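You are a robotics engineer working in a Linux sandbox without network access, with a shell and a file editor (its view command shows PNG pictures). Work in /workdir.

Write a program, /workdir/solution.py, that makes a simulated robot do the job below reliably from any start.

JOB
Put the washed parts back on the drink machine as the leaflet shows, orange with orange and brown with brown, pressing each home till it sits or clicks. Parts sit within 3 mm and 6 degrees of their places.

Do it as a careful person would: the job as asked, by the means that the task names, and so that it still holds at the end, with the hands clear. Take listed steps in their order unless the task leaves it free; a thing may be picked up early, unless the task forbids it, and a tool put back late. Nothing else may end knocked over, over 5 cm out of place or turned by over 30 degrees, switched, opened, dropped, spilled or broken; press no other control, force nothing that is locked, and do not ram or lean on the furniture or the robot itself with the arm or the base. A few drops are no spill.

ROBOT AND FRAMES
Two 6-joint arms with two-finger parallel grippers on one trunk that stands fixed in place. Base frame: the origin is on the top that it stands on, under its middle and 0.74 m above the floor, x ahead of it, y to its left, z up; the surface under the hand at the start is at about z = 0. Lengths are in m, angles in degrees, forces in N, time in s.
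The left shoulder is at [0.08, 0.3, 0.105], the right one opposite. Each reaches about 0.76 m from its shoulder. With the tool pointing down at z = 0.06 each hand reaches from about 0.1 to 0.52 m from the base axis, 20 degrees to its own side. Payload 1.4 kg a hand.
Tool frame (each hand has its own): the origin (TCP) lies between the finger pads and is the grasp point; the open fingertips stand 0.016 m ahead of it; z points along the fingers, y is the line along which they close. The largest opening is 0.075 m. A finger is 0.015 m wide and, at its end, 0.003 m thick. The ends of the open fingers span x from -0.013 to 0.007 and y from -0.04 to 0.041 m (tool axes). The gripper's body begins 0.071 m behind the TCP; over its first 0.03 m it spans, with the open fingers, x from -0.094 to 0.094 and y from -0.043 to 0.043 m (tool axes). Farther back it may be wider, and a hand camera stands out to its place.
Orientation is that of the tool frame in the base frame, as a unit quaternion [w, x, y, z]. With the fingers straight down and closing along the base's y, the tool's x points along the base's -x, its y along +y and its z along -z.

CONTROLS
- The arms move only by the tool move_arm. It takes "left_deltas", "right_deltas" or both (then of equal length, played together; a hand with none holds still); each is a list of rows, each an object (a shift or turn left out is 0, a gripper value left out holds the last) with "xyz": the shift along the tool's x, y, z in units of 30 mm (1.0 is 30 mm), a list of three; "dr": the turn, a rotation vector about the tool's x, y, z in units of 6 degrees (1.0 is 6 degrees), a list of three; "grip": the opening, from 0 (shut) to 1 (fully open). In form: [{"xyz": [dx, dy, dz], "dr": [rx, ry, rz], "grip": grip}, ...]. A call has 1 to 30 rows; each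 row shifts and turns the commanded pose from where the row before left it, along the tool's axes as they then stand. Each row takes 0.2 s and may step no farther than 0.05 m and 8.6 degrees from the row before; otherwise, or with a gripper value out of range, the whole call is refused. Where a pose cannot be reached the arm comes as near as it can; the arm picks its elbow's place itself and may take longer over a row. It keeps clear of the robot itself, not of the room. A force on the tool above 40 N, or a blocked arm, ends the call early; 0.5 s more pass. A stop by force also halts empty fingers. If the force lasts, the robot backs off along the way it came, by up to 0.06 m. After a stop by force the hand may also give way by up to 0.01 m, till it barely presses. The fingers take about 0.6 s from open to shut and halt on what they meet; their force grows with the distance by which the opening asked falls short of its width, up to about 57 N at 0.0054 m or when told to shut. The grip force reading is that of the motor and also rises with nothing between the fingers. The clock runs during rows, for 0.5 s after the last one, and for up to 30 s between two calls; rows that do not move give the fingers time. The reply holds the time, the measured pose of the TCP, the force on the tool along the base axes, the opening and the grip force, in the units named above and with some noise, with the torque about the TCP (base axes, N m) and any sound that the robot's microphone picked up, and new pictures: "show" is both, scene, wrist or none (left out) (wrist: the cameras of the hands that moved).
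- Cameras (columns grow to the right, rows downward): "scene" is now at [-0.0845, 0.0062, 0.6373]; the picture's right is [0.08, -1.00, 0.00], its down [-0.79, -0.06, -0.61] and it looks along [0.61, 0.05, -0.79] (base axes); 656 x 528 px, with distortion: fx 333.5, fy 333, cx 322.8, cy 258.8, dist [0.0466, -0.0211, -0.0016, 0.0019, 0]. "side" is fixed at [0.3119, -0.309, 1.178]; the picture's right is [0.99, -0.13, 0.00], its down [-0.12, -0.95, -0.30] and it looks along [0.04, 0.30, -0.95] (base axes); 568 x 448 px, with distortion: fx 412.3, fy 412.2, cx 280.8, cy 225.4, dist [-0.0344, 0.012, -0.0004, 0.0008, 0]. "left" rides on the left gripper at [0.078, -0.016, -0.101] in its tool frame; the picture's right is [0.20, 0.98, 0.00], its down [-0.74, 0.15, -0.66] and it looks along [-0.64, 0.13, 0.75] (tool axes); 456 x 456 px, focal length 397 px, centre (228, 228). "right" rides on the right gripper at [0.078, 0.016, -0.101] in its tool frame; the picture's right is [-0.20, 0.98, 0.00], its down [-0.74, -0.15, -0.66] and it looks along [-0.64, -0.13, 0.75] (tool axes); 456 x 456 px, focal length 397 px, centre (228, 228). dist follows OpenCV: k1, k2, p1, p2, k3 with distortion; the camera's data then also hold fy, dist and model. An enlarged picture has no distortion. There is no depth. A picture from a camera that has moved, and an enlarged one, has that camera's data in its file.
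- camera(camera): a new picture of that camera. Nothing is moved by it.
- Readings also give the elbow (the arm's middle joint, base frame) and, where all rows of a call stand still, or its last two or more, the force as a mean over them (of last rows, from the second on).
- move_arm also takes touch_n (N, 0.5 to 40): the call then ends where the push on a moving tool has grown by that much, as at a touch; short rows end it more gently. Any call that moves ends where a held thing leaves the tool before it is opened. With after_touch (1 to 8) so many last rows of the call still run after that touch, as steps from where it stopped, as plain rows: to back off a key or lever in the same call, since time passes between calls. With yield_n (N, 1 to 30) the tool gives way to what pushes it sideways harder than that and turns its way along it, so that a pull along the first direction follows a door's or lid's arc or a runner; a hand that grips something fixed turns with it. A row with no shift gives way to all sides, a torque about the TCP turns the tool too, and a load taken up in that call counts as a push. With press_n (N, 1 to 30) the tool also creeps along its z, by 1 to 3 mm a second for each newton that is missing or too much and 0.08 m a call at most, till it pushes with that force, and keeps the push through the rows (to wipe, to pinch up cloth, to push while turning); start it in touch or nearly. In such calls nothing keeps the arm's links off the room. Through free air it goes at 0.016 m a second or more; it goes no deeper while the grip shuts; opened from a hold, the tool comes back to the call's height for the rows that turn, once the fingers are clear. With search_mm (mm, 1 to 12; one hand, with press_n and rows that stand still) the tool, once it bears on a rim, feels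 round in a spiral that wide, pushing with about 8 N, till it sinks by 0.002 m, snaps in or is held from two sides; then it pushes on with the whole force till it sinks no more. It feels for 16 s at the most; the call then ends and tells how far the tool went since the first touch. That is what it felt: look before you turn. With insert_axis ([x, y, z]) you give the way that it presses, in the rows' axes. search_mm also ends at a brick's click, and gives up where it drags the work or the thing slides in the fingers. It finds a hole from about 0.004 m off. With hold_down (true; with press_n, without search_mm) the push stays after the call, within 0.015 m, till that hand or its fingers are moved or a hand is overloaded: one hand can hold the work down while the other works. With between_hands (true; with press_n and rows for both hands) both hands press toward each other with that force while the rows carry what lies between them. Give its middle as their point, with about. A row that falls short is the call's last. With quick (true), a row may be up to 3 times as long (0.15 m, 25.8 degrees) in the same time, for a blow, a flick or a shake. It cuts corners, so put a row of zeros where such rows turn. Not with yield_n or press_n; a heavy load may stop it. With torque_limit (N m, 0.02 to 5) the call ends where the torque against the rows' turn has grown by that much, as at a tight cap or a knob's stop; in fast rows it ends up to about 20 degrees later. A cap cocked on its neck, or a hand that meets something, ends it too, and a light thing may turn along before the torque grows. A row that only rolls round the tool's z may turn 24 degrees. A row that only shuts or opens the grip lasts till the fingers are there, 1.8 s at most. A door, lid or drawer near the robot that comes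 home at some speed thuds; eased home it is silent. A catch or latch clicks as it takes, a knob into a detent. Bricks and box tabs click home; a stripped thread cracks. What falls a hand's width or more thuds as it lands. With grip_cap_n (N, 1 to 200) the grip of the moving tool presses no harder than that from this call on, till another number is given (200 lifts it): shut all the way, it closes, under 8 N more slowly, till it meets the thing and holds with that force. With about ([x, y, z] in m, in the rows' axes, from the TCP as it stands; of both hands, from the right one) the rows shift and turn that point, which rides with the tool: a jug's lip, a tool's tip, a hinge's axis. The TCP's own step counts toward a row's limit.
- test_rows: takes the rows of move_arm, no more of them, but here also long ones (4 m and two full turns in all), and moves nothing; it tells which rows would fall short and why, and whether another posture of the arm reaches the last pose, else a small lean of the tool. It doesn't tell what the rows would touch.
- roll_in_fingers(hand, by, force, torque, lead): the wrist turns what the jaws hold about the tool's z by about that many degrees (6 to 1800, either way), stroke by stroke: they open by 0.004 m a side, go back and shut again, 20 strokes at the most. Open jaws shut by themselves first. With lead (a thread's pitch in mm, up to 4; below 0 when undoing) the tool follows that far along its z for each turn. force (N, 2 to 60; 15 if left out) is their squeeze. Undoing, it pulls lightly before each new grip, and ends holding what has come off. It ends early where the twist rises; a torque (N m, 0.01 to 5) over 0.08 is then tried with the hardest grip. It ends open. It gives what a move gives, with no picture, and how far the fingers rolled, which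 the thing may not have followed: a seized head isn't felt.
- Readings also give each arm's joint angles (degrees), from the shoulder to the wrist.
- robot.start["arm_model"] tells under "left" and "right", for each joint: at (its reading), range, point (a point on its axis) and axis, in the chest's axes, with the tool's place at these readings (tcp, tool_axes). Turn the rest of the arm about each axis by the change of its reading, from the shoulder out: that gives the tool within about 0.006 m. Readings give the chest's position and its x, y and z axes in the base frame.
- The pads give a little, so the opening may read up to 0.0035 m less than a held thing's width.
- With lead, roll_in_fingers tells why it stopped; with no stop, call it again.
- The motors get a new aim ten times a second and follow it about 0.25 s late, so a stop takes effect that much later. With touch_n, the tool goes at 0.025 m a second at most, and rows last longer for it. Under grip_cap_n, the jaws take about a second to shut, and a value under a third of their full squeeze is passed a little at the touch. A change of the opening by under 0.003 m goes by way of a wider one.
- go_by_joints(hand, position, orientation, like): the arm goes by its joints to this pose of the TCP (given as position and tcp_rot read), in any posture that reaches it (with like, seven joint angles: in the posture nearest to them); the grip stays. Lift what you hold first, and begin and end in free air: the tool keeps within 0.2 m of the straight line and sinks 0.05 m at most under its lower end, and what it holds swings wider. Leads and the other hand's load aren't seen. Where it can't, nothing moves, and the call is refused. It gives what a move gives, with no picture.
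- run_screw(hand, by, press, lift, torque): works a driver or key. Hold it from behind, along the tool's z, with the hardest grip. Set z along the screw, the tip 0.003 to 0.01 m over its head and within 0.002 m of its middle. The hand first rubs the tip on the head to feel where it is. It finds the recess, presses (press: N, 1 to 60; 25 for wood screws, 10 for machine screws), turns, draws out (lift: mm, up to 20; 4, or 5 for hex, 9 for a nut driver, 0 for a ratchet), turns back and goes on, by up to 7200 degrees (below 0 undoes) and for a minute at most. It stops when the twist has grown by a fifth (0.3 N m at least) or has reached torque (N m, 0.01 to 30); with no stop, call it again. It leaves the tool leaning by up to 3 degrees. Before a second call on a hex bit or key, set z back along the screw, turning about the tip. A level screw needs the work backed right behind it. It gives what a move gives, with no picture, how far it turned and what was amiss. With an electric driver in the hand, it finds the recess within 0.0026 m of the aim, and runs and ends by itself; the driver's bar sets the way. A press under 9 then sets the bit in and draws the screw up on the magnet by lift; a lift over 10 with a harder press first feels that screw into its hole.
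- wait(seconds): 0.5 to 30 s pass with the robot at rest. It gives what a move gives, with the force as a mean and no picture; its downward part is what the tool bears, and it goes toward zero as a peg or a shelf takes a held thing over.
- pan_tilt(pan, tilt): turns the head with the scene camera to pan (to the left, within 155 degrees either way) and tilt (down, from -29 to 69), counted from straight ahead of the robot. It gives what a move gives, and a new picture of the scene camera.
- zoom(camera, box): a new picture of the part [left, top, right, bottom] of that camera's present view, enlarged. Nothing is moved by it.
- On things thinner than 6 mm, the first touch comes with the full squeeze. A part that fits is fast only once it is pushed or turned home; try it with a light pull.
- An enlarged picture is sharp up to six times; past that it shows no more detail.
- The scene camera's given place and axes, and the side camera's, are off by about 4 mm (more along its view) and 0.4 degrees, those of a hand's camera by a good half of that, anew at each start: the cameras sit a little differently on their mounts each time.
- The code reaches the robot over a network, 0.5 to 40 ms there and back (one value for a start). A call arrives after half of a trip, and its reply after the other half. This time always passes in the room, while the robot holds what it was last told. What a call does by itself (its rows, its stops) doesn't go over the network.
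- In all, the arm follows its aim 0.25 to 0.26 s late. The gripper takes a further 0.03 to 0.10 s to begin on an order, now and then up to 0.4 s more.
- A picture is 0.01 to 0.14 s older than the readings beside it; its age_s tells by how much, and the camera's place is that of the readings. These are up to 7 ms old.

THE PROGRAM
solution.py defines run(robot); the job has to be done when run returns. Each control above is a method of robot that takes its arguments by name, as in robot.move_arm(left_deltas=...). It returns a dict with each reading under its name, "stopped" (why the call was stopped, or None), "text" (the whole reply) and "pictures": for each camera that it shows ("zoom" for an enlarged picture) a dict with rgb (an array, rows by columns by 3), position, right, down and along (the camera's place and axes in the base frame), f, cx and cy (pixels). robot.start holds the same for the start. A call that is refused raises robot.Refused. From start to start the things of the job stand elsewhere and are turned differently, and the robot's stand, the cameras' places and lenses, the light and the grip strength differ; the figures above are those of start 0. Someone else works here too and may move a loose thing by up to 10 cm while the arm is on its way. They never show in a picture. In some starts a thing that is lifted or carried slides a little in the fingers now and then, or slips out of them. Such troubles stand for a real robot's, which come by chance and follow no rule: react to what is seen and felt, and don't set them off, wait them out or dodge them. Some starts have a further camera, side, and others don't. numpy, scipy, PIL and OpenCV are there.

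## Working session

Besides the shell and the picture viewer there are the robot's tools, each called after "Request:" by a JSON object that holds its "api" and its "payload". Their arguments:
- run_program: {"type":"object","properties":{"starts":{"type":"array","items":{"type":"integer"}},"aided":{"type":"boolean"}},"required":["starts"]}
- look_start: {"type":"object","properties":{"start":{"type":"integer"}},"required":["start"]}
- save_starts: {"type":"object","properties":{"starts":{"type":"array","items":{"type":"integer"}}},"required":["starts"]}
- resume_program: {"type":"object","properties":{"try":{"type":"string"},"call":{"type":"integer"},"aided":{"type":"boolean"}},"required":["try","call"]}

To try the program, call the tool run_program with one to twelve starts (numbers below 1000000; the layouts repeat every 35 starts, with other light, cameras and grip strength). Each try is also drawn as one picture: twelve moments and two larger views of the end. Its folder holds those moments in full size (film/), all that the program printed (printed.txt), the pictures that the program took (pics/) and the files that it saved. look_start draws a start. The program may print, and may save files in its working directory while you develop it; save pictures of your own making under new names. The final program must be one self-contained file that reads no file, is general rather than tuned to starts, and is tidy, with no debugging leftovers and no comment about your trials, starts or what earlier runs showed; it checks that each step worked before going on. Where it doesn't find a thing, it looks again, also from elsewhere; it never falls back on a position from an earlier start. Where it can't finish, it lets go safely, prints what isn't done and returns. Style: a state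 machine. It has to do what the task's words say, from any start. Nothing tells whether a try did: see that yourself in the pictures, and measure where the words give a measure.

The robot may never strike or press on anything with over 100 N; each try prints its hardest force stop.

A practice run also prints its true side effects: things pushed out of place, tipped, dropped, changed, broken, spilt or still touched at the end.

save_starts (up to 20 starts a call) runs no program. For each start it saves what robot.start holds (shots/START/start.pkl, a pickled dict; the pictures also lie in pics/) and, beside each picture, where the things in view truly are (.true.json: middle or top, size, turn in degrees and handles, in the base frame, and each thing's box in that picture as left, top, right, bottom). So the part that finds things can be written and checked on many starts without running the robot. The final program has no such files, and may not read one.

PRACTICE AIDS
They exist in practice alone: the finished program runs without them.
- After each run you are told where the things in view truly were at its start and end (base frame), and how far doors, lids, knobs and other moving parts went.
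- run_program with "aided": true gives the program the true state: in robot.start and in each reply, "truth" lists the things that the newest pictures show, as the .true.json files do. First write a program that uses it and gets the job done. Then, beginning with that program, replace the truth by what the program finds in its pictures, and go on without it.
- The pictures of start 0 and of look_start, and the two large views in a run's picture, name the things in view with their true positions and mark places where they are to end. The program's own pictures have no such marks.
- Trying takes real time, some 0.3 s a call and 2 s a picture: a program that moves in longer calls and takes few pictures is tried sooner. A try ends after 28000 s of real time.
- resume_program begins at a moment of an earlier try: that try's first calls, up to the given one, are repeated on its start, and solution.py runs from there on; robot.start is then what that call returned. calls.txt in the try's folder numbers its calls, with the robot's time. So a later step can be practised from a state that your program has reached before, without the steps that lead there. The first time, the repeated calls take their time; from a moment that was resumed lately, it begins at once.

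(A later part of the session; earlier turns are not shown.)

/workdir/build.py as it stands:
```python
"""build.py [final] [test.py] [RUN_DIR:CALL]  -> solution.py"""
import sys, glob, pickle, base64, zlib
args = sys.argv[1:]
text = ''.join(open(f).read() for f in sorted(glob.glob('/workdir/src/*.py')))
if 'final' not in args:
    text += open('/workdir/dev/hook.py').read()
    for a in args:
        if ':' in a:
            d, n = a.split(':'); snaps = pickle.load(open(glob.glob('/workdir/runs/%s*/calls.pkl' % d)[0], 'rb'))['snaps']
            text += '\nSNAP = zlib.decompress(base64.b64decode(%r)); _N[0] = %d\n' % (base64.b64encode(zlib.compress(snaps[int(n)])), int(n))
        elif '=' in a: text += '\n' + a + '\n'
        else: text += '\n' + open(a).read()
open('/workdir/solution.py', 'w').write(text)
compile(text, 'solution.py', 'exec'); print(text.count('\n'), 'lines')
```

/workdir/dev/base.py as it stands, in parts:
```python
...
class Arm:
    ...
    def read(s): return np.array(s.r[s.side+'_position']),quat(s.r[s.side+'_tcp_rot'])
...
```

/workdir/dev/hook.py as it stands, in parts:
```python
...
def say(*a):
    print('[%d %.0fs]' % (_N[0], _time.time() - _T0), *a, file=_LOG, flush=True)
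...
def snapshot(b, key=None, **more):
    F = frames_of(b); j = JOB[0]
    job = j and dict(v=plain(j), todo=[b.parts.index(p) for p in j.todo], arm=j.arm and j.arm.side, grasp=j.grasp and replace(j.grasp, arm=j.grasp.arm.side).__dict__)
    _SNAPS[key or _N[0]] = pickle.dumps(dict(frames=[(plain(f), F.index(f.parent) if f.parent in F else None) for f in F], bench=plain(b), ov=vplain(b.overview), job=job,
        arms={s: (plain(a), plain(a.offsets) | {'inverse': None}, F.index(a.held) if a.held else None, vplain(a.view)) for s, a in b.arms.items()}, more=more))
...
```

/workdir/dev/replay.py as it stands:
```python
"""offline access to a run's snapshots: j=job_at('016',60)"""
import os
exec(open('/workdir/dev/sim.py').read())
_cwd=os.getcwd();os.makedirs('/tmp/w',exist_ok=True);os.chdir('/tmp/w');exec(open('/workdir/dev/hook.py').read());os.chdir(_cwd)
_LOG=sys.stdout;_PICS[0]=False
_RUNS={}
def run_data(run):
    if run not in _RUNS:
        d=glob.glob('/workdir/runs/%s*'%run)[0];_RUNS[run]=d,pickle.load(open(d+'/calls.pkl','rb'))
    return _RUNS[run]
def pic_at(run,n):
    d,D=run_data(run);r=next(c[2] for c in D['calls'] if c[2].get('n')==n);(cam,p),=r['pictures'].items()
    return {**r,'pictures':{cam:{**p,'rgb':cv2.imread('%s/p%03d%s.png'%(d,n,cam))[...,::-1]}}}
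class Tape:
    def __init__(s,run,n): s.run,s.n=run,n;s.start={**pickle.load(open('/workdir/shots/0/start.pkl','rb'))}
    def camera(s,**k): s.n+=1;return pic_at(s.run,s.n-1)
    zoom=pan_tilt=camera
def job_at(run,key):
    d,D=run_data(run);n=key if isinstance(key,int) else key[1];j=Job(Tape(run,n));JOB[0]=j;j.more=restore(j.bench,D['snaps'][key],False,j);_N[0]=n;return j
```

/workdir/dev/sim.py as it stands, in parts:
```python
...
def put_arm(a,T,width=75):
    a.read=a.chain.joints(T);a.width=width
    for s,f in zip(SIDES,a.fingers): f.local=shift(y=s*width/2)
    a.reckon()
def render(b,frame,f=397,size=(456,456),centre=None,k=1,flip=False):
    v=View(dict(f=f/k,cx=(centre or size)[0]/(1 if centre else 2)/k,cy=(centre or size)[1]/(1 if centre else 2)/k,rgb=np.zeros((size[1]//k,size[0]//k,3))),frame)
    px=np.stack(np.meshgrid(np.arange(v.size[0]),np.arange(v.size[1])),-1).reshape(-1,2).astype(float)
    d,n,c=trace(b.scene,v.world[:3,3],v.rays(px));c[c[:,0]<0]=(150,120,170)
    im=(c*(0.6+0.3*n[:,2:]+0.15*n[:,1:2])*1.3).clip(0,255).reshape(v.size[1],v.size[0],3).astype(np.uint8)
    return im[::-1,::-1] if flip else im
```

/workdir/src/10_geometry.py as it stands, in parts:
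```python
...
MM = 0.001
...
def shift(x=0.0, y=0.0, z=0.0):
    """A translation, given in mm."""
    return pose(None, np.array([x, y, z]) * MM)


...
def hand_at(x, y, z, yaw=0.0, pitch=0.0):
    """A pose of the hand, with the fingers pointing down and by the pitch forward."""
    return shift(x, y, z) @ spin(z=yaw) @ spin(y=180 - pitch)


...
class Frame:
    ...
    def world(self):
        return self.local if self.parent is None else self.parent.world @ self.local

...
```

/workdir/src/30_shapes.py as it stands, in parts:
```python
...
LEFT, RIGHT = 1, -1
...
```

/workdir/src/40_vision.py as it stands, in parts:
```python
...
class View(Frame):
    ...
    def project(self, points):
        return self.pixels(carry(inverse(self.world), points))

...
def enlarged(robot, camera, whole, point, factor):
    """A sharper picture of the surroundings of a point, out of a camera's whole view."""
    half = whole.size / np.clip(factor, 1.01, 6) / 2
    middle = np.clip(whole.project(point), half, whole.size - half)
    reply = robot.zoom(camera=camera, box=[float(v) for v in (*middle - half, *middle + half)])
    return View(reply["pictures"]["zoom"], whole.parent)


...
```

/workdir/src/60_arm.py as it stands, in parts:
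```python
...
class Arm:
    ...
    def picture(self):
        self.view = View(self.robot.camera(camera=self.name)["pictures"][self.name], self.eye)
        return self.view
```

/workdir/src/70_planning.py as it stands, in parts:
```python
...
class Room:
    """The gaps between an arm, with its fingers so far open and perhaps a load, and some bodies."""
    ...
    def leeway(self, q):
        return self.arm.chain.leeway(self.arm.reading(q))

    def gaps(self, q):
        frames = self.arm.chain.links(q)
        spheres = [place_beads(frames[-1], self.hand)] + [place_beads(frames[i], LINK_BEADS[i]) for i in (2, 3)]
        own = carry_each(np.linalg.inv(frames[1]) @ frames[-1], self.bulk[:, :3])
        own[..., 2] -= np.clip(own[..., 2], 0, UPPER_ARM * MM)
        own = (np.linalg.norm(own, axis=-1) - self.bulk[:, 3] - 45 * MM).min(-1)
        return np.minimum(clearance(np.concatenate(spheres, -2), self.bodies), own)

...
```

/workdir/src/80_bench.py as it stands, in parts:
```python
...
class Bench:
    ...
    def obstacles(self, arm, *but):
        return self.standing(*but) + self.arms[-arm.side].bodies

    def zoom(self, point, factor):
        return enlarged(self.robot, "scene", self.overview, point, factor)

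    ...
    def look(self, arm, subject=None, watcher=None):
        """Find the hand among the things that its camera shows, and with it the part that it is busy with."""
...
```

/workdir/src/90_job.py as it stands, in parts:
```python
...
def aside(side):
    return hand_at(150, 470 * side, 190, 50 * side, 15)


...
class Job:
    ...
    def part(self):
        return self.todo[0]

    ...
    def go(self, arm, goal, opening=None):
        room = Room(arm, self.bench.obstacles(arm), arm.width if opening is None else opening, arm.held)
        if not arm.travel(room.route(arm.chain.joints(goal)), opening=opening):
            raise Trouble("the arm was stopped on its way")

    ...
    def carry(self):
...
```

Request:
{"api": "resume_program", "payload": {"try": "016_start5", "call": 51}}

```text
start 5: the program ran to its end; ended at 327 s after 121 calls; force stops 0; side effects: dm chute0 is still touched; picture: runs/018_start5/film.png
truly, at the start (base frame, m): mixing funnel middle [0.222, 0.303, 0.028], turned -89.0 degrees; steam trap middle [0.228, 0.22, 0.016], turned -89.0 degrees; auger middle [0.362, 0.241, 0.023], turned -89.0 degrees; mixing funnel middle [0.289, -0.258, 0.028], turned -83.0 degrees; steam trap middle [0.283, -0.175, 0.016], turned -83.0 degrees; auger middle [0.42, -0.178, 0.023], turned -83.0 degrees; drip pan middle [0.502, 0.307, 0.017], turned -89.0 degrees; drip grille middle [0.57, -0.255, 0.019], turned -83.0 degrees; front panel middle [0.44, -0.135, 0.036], turned 7.0 degrees; outlet nozzle middle [0.221, 0.37, 0.025], turned -89.0 degrees; orange canister middle [0.362, 0.314, 0.048], turned -89.0 degrees; powder chute middle [0.222, 0.443, 0.03], turned -89.0 degrees; canister lid middle [0.366, 0.411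, 0.019], turned -89.0 degrees; outlet nozzle middle [0.297, -0.324, 0.025], turned -83.0 degrees; cocoa canister middle [0.429, -0.25, 0.048], turned -83.0 degrees; powder chute middle [0.308, -0.396, 0.03], turned -83.0 degrees
truly, at the end (base frame, m): mixing funnel middle [0.222, 0.302, 0.028], turned -89.0 degrees; steam trap middle [0.228, 0.219, 0.016], turned -89.0 degrees; auger middle [0.365, 0.089, 0.196], turned -90.0 degrees; mixing funnel middle [0.289, -0.258, 0.028], turned -83.0 degrees; steam trap middle [0.283, -0.175, 0.016], turned -83.0 degrees; auger middle [0.42, -0.178, 0.023], turned -83.0 degrees; drip pan middle [0.502, 0.307, 0.017], turned -89.0 degrees; drip grille middle [0.57, -0.255, 0.019], turned -83.0 degrees; front panel middle [0.44, -0.135, 0.036], turned 7.0 degrees; outlet nozzle middle [0.221, 0.369, 0.025], turned -89.0 degrees; orange canister middle [0.375, 0.09, 0.213], turned -90.0 degrees; powder chute middle [0.31, 0.09, 0.21], turned -90.0 degrees; canister lid middle [0.366, 0.411, 0.019], turned -89.0 degrees; outlet nozzle middle [0.297, -0.324, 0.025], turned -83.0 degrees; cocoa canister middle [0.429, -0.25, 0.048], turned -83.0 degrees; powder chute middle [0.308, -0.396, 0.03], turned -83.0 degrees
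e: j.run(state)
          ~~~~~^^^^^^^
  File "solution.py", line 1478, in run
    state = state()
  File "solution.py", line 1808, in g
    return f(j, *a)
  File "solution.py", line 1675, in press
    raise Trouble("it does not go all the way in")
<run_path>.Trouble: it does not go all the way in
```

```bash
cd /workdir && ./lg 018
```

```text
[51 0s] == plan left auger
[51 0s] == pick left auger grasp left 2.8 [-26. 3. 11. -5. 149. -20.] False
[52 3s] . l 18 t 96.7 F [-2.4, 0.0, 0.4] w 27.7/0
[53 4s] look l 0.65 hand [0.2 1.9 -0.5 0. 0. -0.2] subj 0.64 [-0.2 -0.9 0. 0. -0. -0.7] 1.3s 
[54 5s] . l 6 t 99.2 F [-1.9, 0.2, -0.5] w 27.7/0
[55 6s] . l 2 t 100.3 F [-1.3, 0.2, 0.2] w 14.2/56
[56 7s] look l 0.7 hand [0.2 -0.1 0.2 0.1 0.1 0.3] subj 0.71 [-0.4 0.4 -0.1 0.1 -0. -0.1] 0.9s 
[57 9s] . l 6 t 102.6 F [0.8, 0.8, -2.5] w 14.2/56
[58 10s] look l 0.63 hand [-0. -0.4 0.5 0.1 0.1 0.1] subj 0.75 [-0. -0.1 -0. -0. 0.1 0. ] AT [-6.4 151. -143.7 0.1 0.8 -0.2] 1.0s 
[58 10s] == carry left auger
[59 12s] . r 6 t 105.0 F [0.9, -0.1, 1.7] w 0.0/42
[60 14s] look r 0.72 hand [2.2 0. 1.2 0.4 0.3 0.3] 1.7s 
[61 19s] . l 15 t 110.5 F [-0.8, -1.7, -0.3] w 14.2/56
[64 31s] look l+ 0.74 hand [4.1 -3. -2.6 -0.2 0.1 0.1] subj 0.74 [-0.3 0.3 0.2 0. -0.2 0.3] AT [-159.6 -3.5 -2. 1.2 0.5 0.2] 12.0s 
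[64 31s] == align left auger
[65 38s] . l 8 t 122.9 F [1.3, 0.1, -0.5] w 14.2/56
[66 40s] . l 8 t 125.0 F [2.2, 0.2, -2.8] w 14.2/56
[69 47s] look l+ 0.75 hand [-1.6 1.2 0.2 -0.1 -0.3 -0.2] subj 0.72 [-0.5 0.3 -0.4 0.1 0.4 0.1] AT [-140.9 1.5 0.2 -0.1 0.1 0.3] 7.3s 
[70 52s] . l 8 t 133.4 F [0.6, 1.2, -2.8] w 14.2/56
[71 54s] . l 8 t 135.6 F [0.7, -1.2, -0.4] w 14.2/56
[72 55s] . l 8 t 137.7 F [-1.2, 0.7, -2.4] w 14.2/56
[75 62s] look l+ 0.75 hand [0.6 -0.6 -0.2 0.1 0. 0.1] subj 0.70 [0.1 0.3 -0.3 0.1 0.3 0.2] AT [-141.4 -0.9 -0.1 0.1 0.1 0.2] 7.0s 
[75 62s] == enter left auger
[76 70s] . l 22 t 148.5 F [-2.8, 0.7, -3.8] w 14.2/56
[79 76s] look l+ 0.74 hand [0.6 -0.3 -0.1 0.1 0.1 0.1] subj 0.74 [-0.1 -0.2 0. -0. 0.1 -0.2] AT [-126.8 1.2 -0.2 0.2 -0.4 0.6] 6.4s 
[79 76s] == press left auger
[80 84s] . l 21 t 158.2 F [-3.6, 0.7, -1.9] w 14.2/56
[81 85s] . l 2 t 159.1 F [0.8, -0.7, -1.4] w 14.2/56
[84 91s] look l+ 0.73 hand [-1.7 0.8 0.5 -0. -0.2 -0.1] subj 0.79 [0.1 0.2 1. -0. -0.9 0.2] AT [-66.4 1.1 1.4 -0. -1.5 1.2] 6.2s 
[84 91s] == release left auger
[85 95s] . l 2 t 165.3 F [0.5, -0.4, 0.1] w 28.2/0
[86 96s] . l 6 t 167.2 F [0.0, 1.9, -3.2] w 28.2/0
[89 100s] look l+ 0.73 hand [-0.6 0.5 -0.3 0.1 -0.1 -0.1] subj 0.71 [-0.2 -0.8 -1.9 -0. -0.8 -0.8] AT [-66.2 0.6 -0.5 0. -2.4 0.4] 4.1s 
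[89 101s] == shove left auger
[90 103s] . l 10 t 172.7 F [-1.1, 0.0, -0.4] w 0.1/42
[93 110s] look l+ 0.75 hand [1.5 -1.5 -2.5 -0.3 0.1 0.3] subj 0.75 [-0.2 0.2 -0.3 -0. 0.1 -0. ] AT [-66.4 0.7 -0.8 0. -2.3 0.3] 7.1s 
[94 113s] . l 8 t 180.5 F [2.0, 0.6, -0.8] w 0.1/42
[95 115s] . l 8 t 182.7 F [-0.4, -0.1, -0.7] w 0.1/43
[96 116s] . l 8 t 184.8 F [0.9, 0.0, -0.3] w 0.1/43
[97 117s] . l 8 t 186.9 F [0.5, -2.5, 0.9] w 0.1/42
[98 120s] . l 20 t 191.4 F [-13.1, -1.6, -1.3] w 0.1/42 heard: pop
[99 121s] . l 7 t 193.4 F [0.8, -0.1, 0.5] w 0.1/43
[100 122s] . l 4 t 194.8 F [-0.4, 1.4, -2.9] w 0.1/42
[103 126s] look l+ 0.72 hand [-1.2 2.1 -0.4 0.4 -0.7 0.5] subj 0.75 [-0.3 -0.6 0.9 0. -0.6 -1.4] AT [-0.3 -0.6 0.9 0. -0.6 -1.4] 3.6s 
[103 126s] == check left auger
[103 126s] == plan left chute
[103 126s] == pick left chute grasp left 2.6 [-14. 0. 42. 0. 135. 0.] False
[104 130s] . l 19 t 202.0 F [0.7, -0.6, -1.2] w 56.7/0
[105 133s] look l 0.54 hand [2.5 10.2 -5.3 -3.3 -1.4 -3.1] subj 0.53 [-1.7 0.7 -0. 0. -0. 4.4] 2.3s 
[106 134s] . l 7 t 205.3 F [0.4, -1.2, -0.1] w 56.7/0
[107 136s] . l 2 t 206.8 F [1.1, -1.9, -0.5] w 40.2/56
[108 137s] look l 0.59 hand [-1. 0.7 0.5 0. 0.3 0.3] subj 0.81 [0.5 -1. 0. 0.3 -0. -0.3] 1.2s 
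[109 139s] . l 6 t 209.3 F [0.1, -0.5, -2.5] w 40.2/56
[110 140s] look l 0.61 hand [0. -2.4 0.9 0.9 -0.3 1. ] subj 0.83 [-0.4 0.1 -0. 0.1 0.4 0.1] 1.0s 
[110 140s] == carry left chute
[111 142s] . r 6 t 211.7 F [2.1, -1.2, -2.3] w 0.0/42
[112 143s] look r 0.71 hand [1.7 -2.4 2. 0.6 0.3 0.5] 1.3s 
[113 149s] . l 22 t 218.1 F [1.3, -3.6, 3.5] w 40.2/56
[116 156s] look l+ 0.68 hand [-0.8 1.4 2.1 -0.1 0.2 -0.3] subj 0.61 [1.4 -0.3 -0.2 0.1 0.1 -0.8] AT [4.8 -0.3 47.4 -0.1 0.8 -0.3] 7.0s 
[116 157s] == align left chute
[117 162s] . l 8 t 225.7 F [0.2, 0.5, -0.6] w 40.2/56
[118 164s] . l 8 t 227.8 F [0.3, 0.8, -2.3] w 40.2/56
[119 165s] . l 8 t 230.0 F [0.0, 0.6, -2.7] w 40.2/56
[120 167s] . l 8 t 232.1 F [0.6, -1.9, -0.1] w 40.2/56
[123 174s] look l+ 0.68 hand [0.4 0. -0. 0.1 -0.1 0.2] subj 0.67 [-1.3 -0. 0.1 -0.1 0.3 0.1] AT [-1.5 0. 42.8 0.2 0.3 -0.1] 6.1s 
[124 179s] . l 8 t 239.2 F [0.1, -1.3, -0.4] w 40.2/56
[125 180s] . l 8 t 241.3 F [0.2, 3.0, -3.2] w 40.2/56
[126 182s] . l 8 t 243.4 F [-0.8, -0.1, -1.2] w 40.2/56
[127 184s] . l 8 t 245.6 F [2.2, -0.5, 0.2] w 40.2/56
[130 190s] look l+ 0.74 hand [-0.4 0.7 0.5 -0.1 -0. -0.1] subj 0.70 [-0.8 0.1 0. 0. 0.3 0.3] AT [-0. 1.1 42.5 -0.1 0.4 0.5] 5.7s 
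[131 195s] . l 8 t 252.2 F [-0.4, 0.2, -1.3] w 40.2/56
[132 196s] . l 8 t 254.3 F [0.1, 0.1, -0.9] w 40.2/56
[135 202s] look l+ 0.74 hand [0.2 -0.5 -0.3 0. 0. 0. ] subj 0.70 [-0.1 0.2 -0.3 -0.1 0.5 0.5] AT [-0.2 0. 43.6 -0.4 0.3 0.4] 5.7s 
[135 202s] == enter left chute
[136 210s] . l 22 t 263.8 F [1.0, -2.7, 8.5] w 40.2/56
[139 216s] look l+ 0.68 hand [-1.6 0.2 0.2 0. -0.1 -0.2] subj 0.66 [0.9 -0.3 0. -0.1 -0.1 -0.9] AT [2. -0.2 38.6 -1. -0.6 -0.7] 6.0s 
[139 216s] == align left chute
[140 222s] . l 8 t 270.4 F [1.0, 1.4, 0.5] w 40.2/56
[143 227s] look l+ 0.74 hand [0.4 0.4 0.1 -0.1 0. 0. ] subj 0.73 [-0.5 0.1 0.3 0.1 -0.5 0.3] AT [-0.7 0.7 42.5 0.2 -0.3 0.4] 5.6s 
[144 232s] . l 8 t 276.8 F [-0.1, 2.6, -3.8] w 40.2/56
[145 234s] . l 8 t 278.9 F [-1.5, 1.8, -3.1] w 40.2/56
[146 236s] . l 8 t 281.0 F [1.1, -1.9, 1.6] w 40.2/56
[147 237s] . l 8 t 283.2 F [2.8, -1.0, 2.5] w 40.2/56
[150 243s] look l+ 0.74 hand [0.2 0.1 -0.1 -0. -0. 0.1] subj 0.72 [-0.3 0.2 -0.2 -0. 0.5 0.7] AT [-0.3 0.6 42.6 -0. 0.5 0.5] 5.8s 
[150 244s] == enter left chute
[151 252s] . l 22 t 292.7 F [-1.3, -3.6, 10.3] w 40.2/56
[154 257s] look l+ 0.67 hand [-0.8 -0.4 -0.2 0.1 0. -0. ] subj 0.68 [0.5 -0.1 -0.1 -0. 0.3 -0.5] AT [0.8 0.2 38.5 -0.9 -0.5 -0.4] 5.6s 
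[154 257s] == align left chute
[155 264s] . l 8 t 299.0 F [0.7, -0.4, -0.8] w 40.2/56
[158 270s] look l+ 0.74 hand [0.8 0.1 -0.2 -0. 0. 0. ] subj 0.71 [-0.5 -0. -0.1 -0.1 0.1 0.2] AT [-0.5 0.2 41.9 -0.1 -0.1 0.6] 6.3s 
[158 271s] == enter left chute
[159 278s] . l 21 t 308.4 F [0.9, -1.0, 2.7] w 40.2/56
[162 284s] look l+ 0.75 hand [-0.1 0. 0.7 -0. 0.1 -0.1] subj 0.72 [-0.2 -0. 0.4 0.2 -1.1 -0. ] AT [-6.1 1.7 23.1 1.3 1. -0.8] 5.8s 
[162 284s] == press left chute
[163 291s] . l 13 t 316.0 F [-1.8, 0.3, 15.5] w 40.2/56
[164 293s] . l 3 t 317.1 F [-0.9, -1.1, 2.8] w 40.2/56
[167 300s] look l+ 0.73 hand [0.5 0. -0.8 -0.2 0.1 0.1] subj 0.70 [0.9 -0.1 -0.8 -0.2 0.3 -0.4] AT [0.7 0.3 9.8 -1.3 -1. -0.6] 7.2s 
[168 308s] . l 10 t 325.6 F [-1.2, 3.1, 19.4] w 40.2/56
[169 310s] . l 4 t 327.0 F [-1.4, 0.8, 2.6] w 40.2/56
[172 316s] look l+ 0.74 hand [-0.7 1. 0.2 -0.2 -0.1 -0.2] subj 0.69 [0.3 -0. -0.1 -0.1 -0.1 -0. ] AT [0.9 0.1 9.6 -1.3 -1.3 -0.4] 5.7s 
[172 316s] Traceback (most recent call last):
 File "solution.py", line 1820, in run
 else: j.run(state)
 File "solution.py", line 1478, in run
 state = state()
 File "solution.py", line 1808, in g
 return f(j, *a)
 File "solution.py", line 1675, in press
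 raise Trouble("it does not go all the way in")
<run_path>.Trouble: it does not go all the way in

[172 316s] END
```

```bash
cd /workdir; ls runs/018_start5 | grep ^v
```

```text
v053.jpg
v056.jpg
v058.jpg
v060.jpg
v064.jpg
v069.jpg
v075.jpg
v079.jpg
v084.jpg
v089.jpg
v093.jpg
v103.jpg
v105.jpg
v108.jpg
v110.jpg
v112.jpg
v116.jpg
v123.jpg
v130.jpg
v135.jpg
v139.jpg
v143.jpg
v150.jpg
v154.jpg
v158.jpg
v162.jpg
v167.jpg
v172.jpg
```

View /workdir/runs/018_start5/v172.jpg

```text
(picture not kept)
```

```bash
cd /workdir && ls runs/018_start5/p1[1-7]*.png | tr '\n' ' '; python3 - <<'E'
import cv2,numpy as np
ims=[]
for n in (115,138,161,171):
    im=cv2.imread('runs/018_start5/p%03dzoom.png'%n); print(im.shape)
    im=(255*(im/255.)**0.6).astype(np.uint8)[::-1,::-1]
    ims.append(cv2.resize(im,(800,800),interpolation=cv2.INTER_CUBIC))
cv2.imwrite('/tmp/a.jpg',np.vstack([np.hstack(ims[:2]),np.hstack(ims[2:])]))
E
```

```text
runs/018_start5/p110left.png runs/018_start5/p112right.png runs/018_start5/p114left.png runs/018_start5/p115zoom.png runs/018_start5/p116zoom.png runs/018_start5/p121left.png runs/018_start5/p122zoom.png runs/018_start5/p123zoom.png runs/018_start5/p128left.png runs/018_start5/p129zoom.png runs/018_start5/p130zoom.png runs/018_start5/p133left.png runs/018_start5/p134zoom.png runs/018_start5/p135zoom.png runs/018_start5/p137left.png runs/018_start5/p138zoom.png runs/018_start5/p139zoom.png runs/018_start5/p141left.png runs/018_start5/p142zoom.png runs/018_start5/p143zoom.png runs/018_start5/p148left.png runs/018_start5/p149zoom.png runs/018_start5/p150zoom.png runs/018_start5/p152left.png runs/018_start5/p153zoom.png runs/018_start5/p154zoom.png runs/018_start5/p156left.png runs/018_start5/p157zoom.png runs/018_start5/p158zoom.png runs/018_start5/p160left.png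 runs/018_start5/p161zoom.png runs/018_start5/p162zoom.png runs/018_start5/p165left.png runs/018_start5/p166zoom.png runs/018_start5/p167zoom.png runs/018_start5/p170left.png runs/018_start5/p171zoom.png runs/018_start5/p172zoom.png (456, 456, 3)
(456, 456, 3)
(456, 456, 3)
(456, 456, 3)
```

View /tmp/a.jpg

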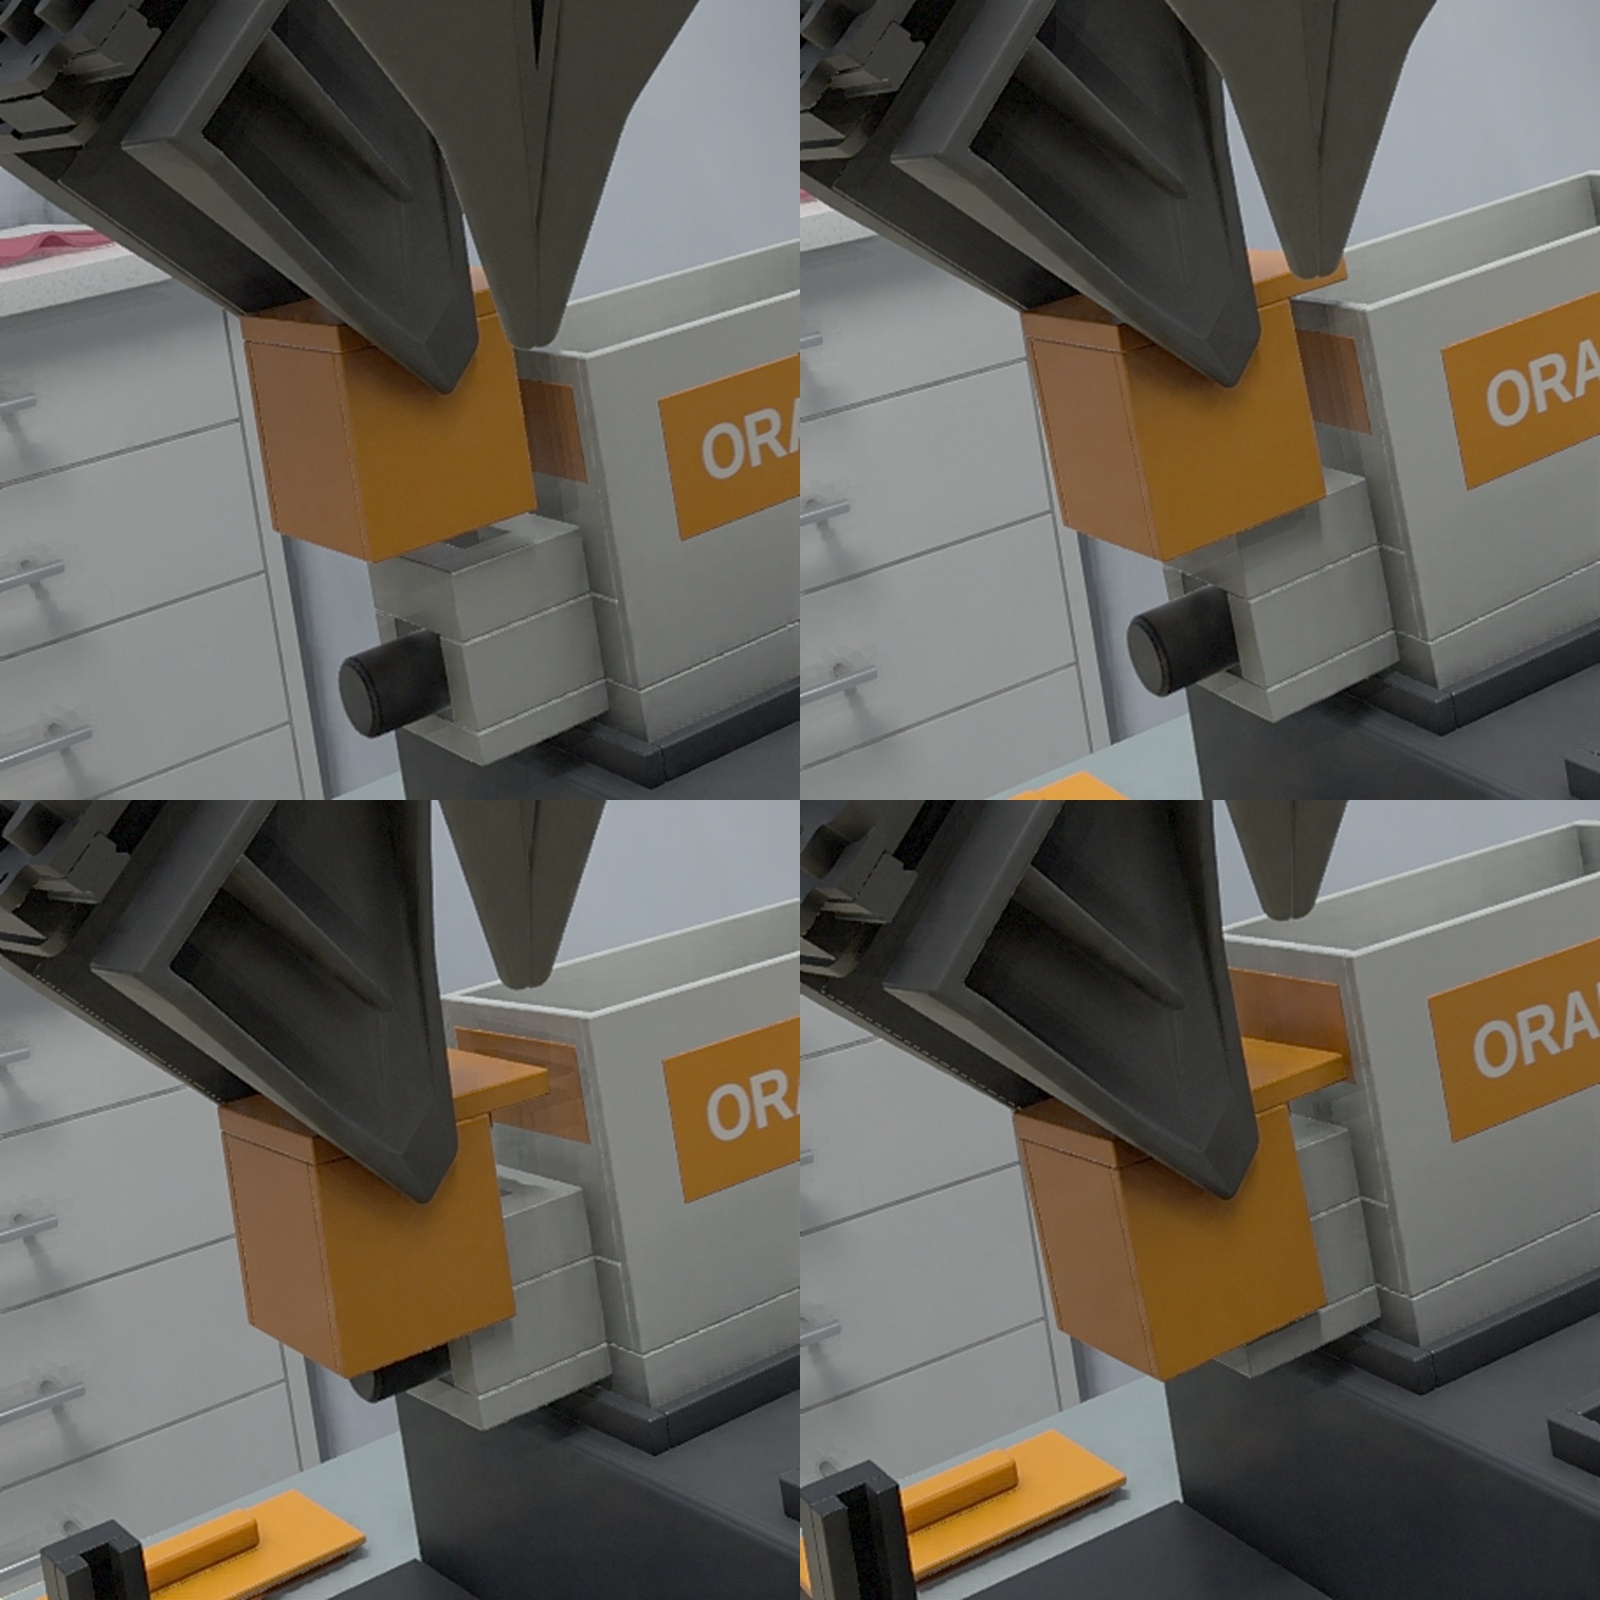

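```bash
cd /workdir && cat > dev/t6.py <<'E'
def test(j):
    b = j.bench; L, R = b.arms[LEFT], b.arms[RIGHT]; part = L.held
    j.go(R, aside(RIGHT))
    for k, (a, w) in enumerate([(hand_at(170, 60, 230, -75, 70), hand_at(170, -70, 290, 75, 70)), (hand_at(170, 60, 230, -75, 85), hand_at(190, -60, 260, 85, 85))]):
        try:
            j.go(L, b.machine.world @ shift(-289) @ a); j.go(R, b.machine.world @ shift(-289) @ w, 75)
        except Trouble as e: say('no', k, e); continue
        L.picture(); v = R.picture(); z = enlarged(b.robot, 'right', v, part.middle, 3); z2 = b.zoom(part.middle, 5)
        snapshot(b, ('peg', k), n=_N[0]); say('pic', k, _N[0], v.project(part.middle))
E
cat > /tmp/c.py <<'E'
exec(open('/workdir/dev/replay.py').read())
j=job_at('018',110);b=j.bench;L,R=b.arms[LEFT],b.arms[RIGHT];part=L.held
ims=[]
for a,w in [(hand_at(170, 60, 230, -75, 70), hand_at(170, -70, 290, 75, 70)), (hand_at(170, 60, 230, -75, 85), hand_at(190, -60, 260, 85, 85)),(hand_at(220, 40, 200, -70, 85), hand_at(220, -30, 230, 80, 90))]:
    M=b.machine.world@shift(-289)
    put_arm(L,M@a,40);put_arm(R,M@w,75);print(L.chain.leeway(L.q),R.chain.leeway(R.q),Room(R,b.obstacles(R)+[part],75).gaps(R.q))
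    ims.append(render(b,R.eye,flip=True))
cv2.imwrite('/tmp/a.jpg',np.hstack(ims)[...,::-1])
E
python3 /tmp/c.py
```

```text
23.82122192726114 40.92043393163936 0.036000000000000004
8.977556250802875 19.300249915002592 0.036000000000000004
2.062042234277299 10.633807998864103 0.026263090205302767
```

View /tmp/a.jpg

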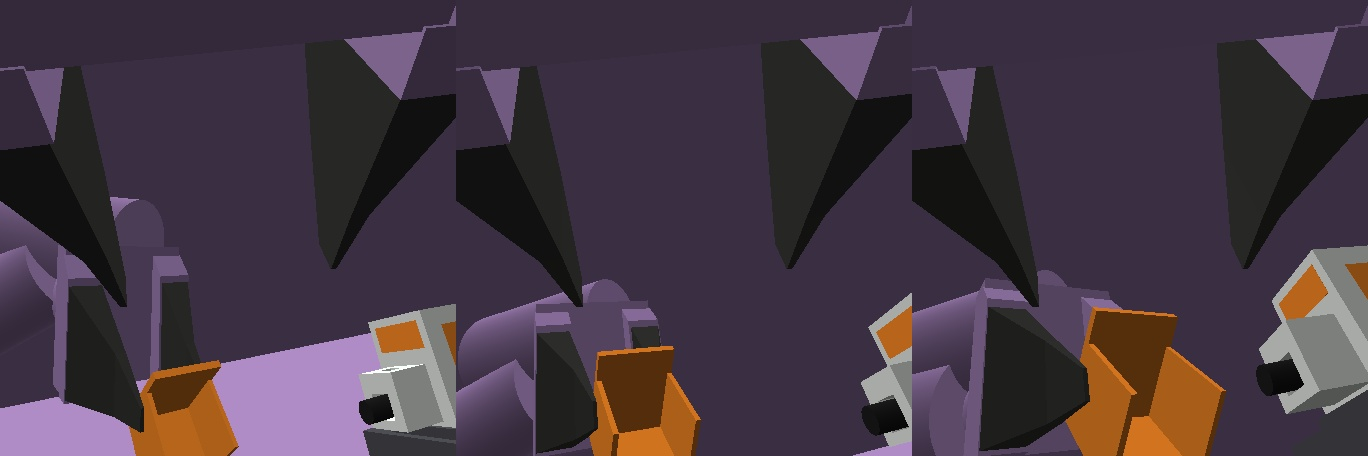

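```bash
cd /workdir && cat > dev/t6.py <<'E'
def test(j):
    b = j.bench; L, R = b.arms[LEFT], b.arms[RIGHT]; part = L.held; M = b.machine.world @ shift(-289)
    for k, (a, w) in enumerate([(hand_at(170, 60, 250, -75, 65), hand_at(170, -70, 260, 85, 75)), (hand_at(170, 60, 240, -75, 85), hand_at(190, -40, 230, 90, 85)), (hand_at(170, 60, 240, -35, 70), hand_at(190, -40, 230, 90, 85))]):
        try:
            j.go(R, M @ w, 75); j.go(L, M @ a)
        except Trouble as e: say('no', k, e); continue
        L.picture(); v = R.picture(); z = enlarged(b.robot, 'right', v, part.middle, 2.5)
        snapshot(b, ('peg', k), n=_N[0]); say('pic', k, _N[0], v.project(part.middle))
    j.go(R, aside(RIGHT)); j.go(L, aside(LEFT))
    b.zoom(carry(b.machine.world, np.array([30, 50, 217]) * MM), 6)
    j.go(R, b.machine.world @ hand_at(35, 30, 290, 10, 50)); b.look(R); enlarged(b.robot, 'right', R.view, carry(b.machine.world, np.array([30, 50, 217]) * MM), 3)
    snapshot(b, ('peg', 9), n=_N[0])
E
python3 build.py 018:110 dev/t6.py
```

```text
1837 lines
```

Request:
{"api": "resume_program", "payload": {"try": "018_start5", "call": 110}}

```text
start 5: the program ran to its end; ended at 247 s after 21 calls; force stops 0; side effects: dm chute0 is still touched; picture: runs/019_start5/film.png
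truly, at the start (base frame, m): mixing funnel middle [0.222, 0.303, 0.028], turned -89.0 degrees; steam trap middle [0.228, 0.22, 0.016], turned -89.0 degrees; auger middle [0.362, 0.241, 0.023], turned -89.0 degrees; mixing funnel middle [0.289, -0.258, 0.028], turned -83.0 degrees; steam trap middle [0.283, -0.175, 0.016], turned -83.0 degrees; auger middle [0.42, -0.178, 0.023], turned -83.0 degrees; drip pan middle [0.502, 0.307, 0.017], turned -89.0 degrees; drip grille middle [0.57, -0.255, 0.019], turned -83.0 degrees; front panel middle [0.44, -0.135, 0.036], turned 7.0 degrees; outlet nozzle middle [0.221, 0.37, 0.025], turned -89.0 degrees; orange canister middle [0.362, 0.314, 0.048], turned -89.0 degrees; powder chute middle [0.222, 0.443, 0.03], turned -89.0 degrees; canister lid middle [0.366, 0.411, 0.019], turned -89.0 degrees; outlet nozzle middle [0.297, -0.324, 0.025], turned -83.0 degrees; cocoa canister middle [0.429, -0.25, 0.048], turned -83.0 degrees; powder chute middle [0.308, -0.396, 0.03], turned -83.0 degrees
truly, at the end (base frame, m): mixing funnel middle [0.222, 0.302, 0.028], turned -89.0 degrees; steam trap middle [0.228, 0.219, 0.016], turned -89.0 degrees; auger middle [0.365, 0.09, 0.196], turned -91.0 degrees; mixing funnel middle [0.289, -0.258, 0.028], turned -83.0 degrees; steam trap middle [0.283, -0.175, 0.016], turned -83.0 degrees; auger middle [0.42, -0.178, 0.023], turned -83.0 degrees; drip pan middle [0.502, 0.307, 0.017], turned -89.0 degrees; drip grille middle [0.57, -0.255, 0.019], turned -83.0 degrees; front panel middle [0.44, -0.135, 0.036], turned 7.0 degrees; outlet nozzle middle [0.221, 0.369, 0.025], turned -89.0 degrees; orange canister middle [0.375, 0.09, 0.213], turned -90.0 degrees; powder chute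 middle [0.148, 0.472, 0.161], turned -41.0 degrees; canister lid middle [0.366, 0.411, 0.019], turned -89.0 degrees; outlet nozzle middle [0.297, -0.324, 0.025], turned -83.0 degrees; cocoa canister middle [0.429, -0.25, 0.048], turned -83.0 degrees; powder chute middle [0.308, -0.396, 0.03], turned -83.0 degrees
```

```bash
cd /workdir && ./lg 019; python3 - <<'E'
import cv2,numpy as np,glob
ims=[]
for f in sorted(glob.glob('runs/019_start5/p*zoom.png')):
    im=cv2.imread(f); print(f)
    im=(255*(im/255.)**0.6).astype(np.uint8)
    if im.shape[0]==im.shape[1]: im=im[::-1,::-1]
    ims.append(cv2.resize(im,(600,600),interpolation=cv2.INTER_CUBIC))
while len(ims)<6: ims.append(ims[0]*0)
cv2.imwrite('/tmp/a.jpg',np.vstack([np.hstack(ims[:3]),np.hstack(ims[3:6])]))
E
```

```text
[111 84s] . r 9 t 211.8 F [-1.3, 0.1, -0.3] w 74.8/0
[112 90s] . l 21 t 217.3 F [1.3, 1.5, -0.3] w 39.9/55
[115 93s] pic 0 115 [233.26 85.84]
[116 94s] . r 5 t 218.9 F [2.7, 1.3, 1.6] w 74.8/0
[117 96s] . l 7 t 220.9 F [-0.3, 1.7, -1.5] w 39.9/55
[120 98s] pic 1 120 [263.07 130.15]
[121 99s] . r 4 t 222.3 F [1.8, 0.1, 1.3] w 74.8/0
[122 102s] . l 12 t 225.3 F [-0.6, -0.6, 0.4] w 39.9/54
[125 103s] pic 2 125 [239.61 103.98]
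[126 108s] . r 29 t 231.8 F [-0.9, -1.9, 0.7] w 74.8/0
[127 114s] . l 24 t 237.6 F [-2.8, -0.1, -1.5] w 39.9/54
[129 122s] . r 29 t 244.5 F [2.1, 6.6, 7.7] w 74.8/0
[130 125s] look r 0.77 hand [2.1 1.5 3.3 0.3 0.5 -1. ] 3.1s 
[131 127s] END
runs/019_start5/p115zoom.png
runs/019_start5/p120zoom.png
runs/019_start5/p125zoom.png
runs/019_start5/p128zoom.png
runs/019_start5/p131zoom.png
```

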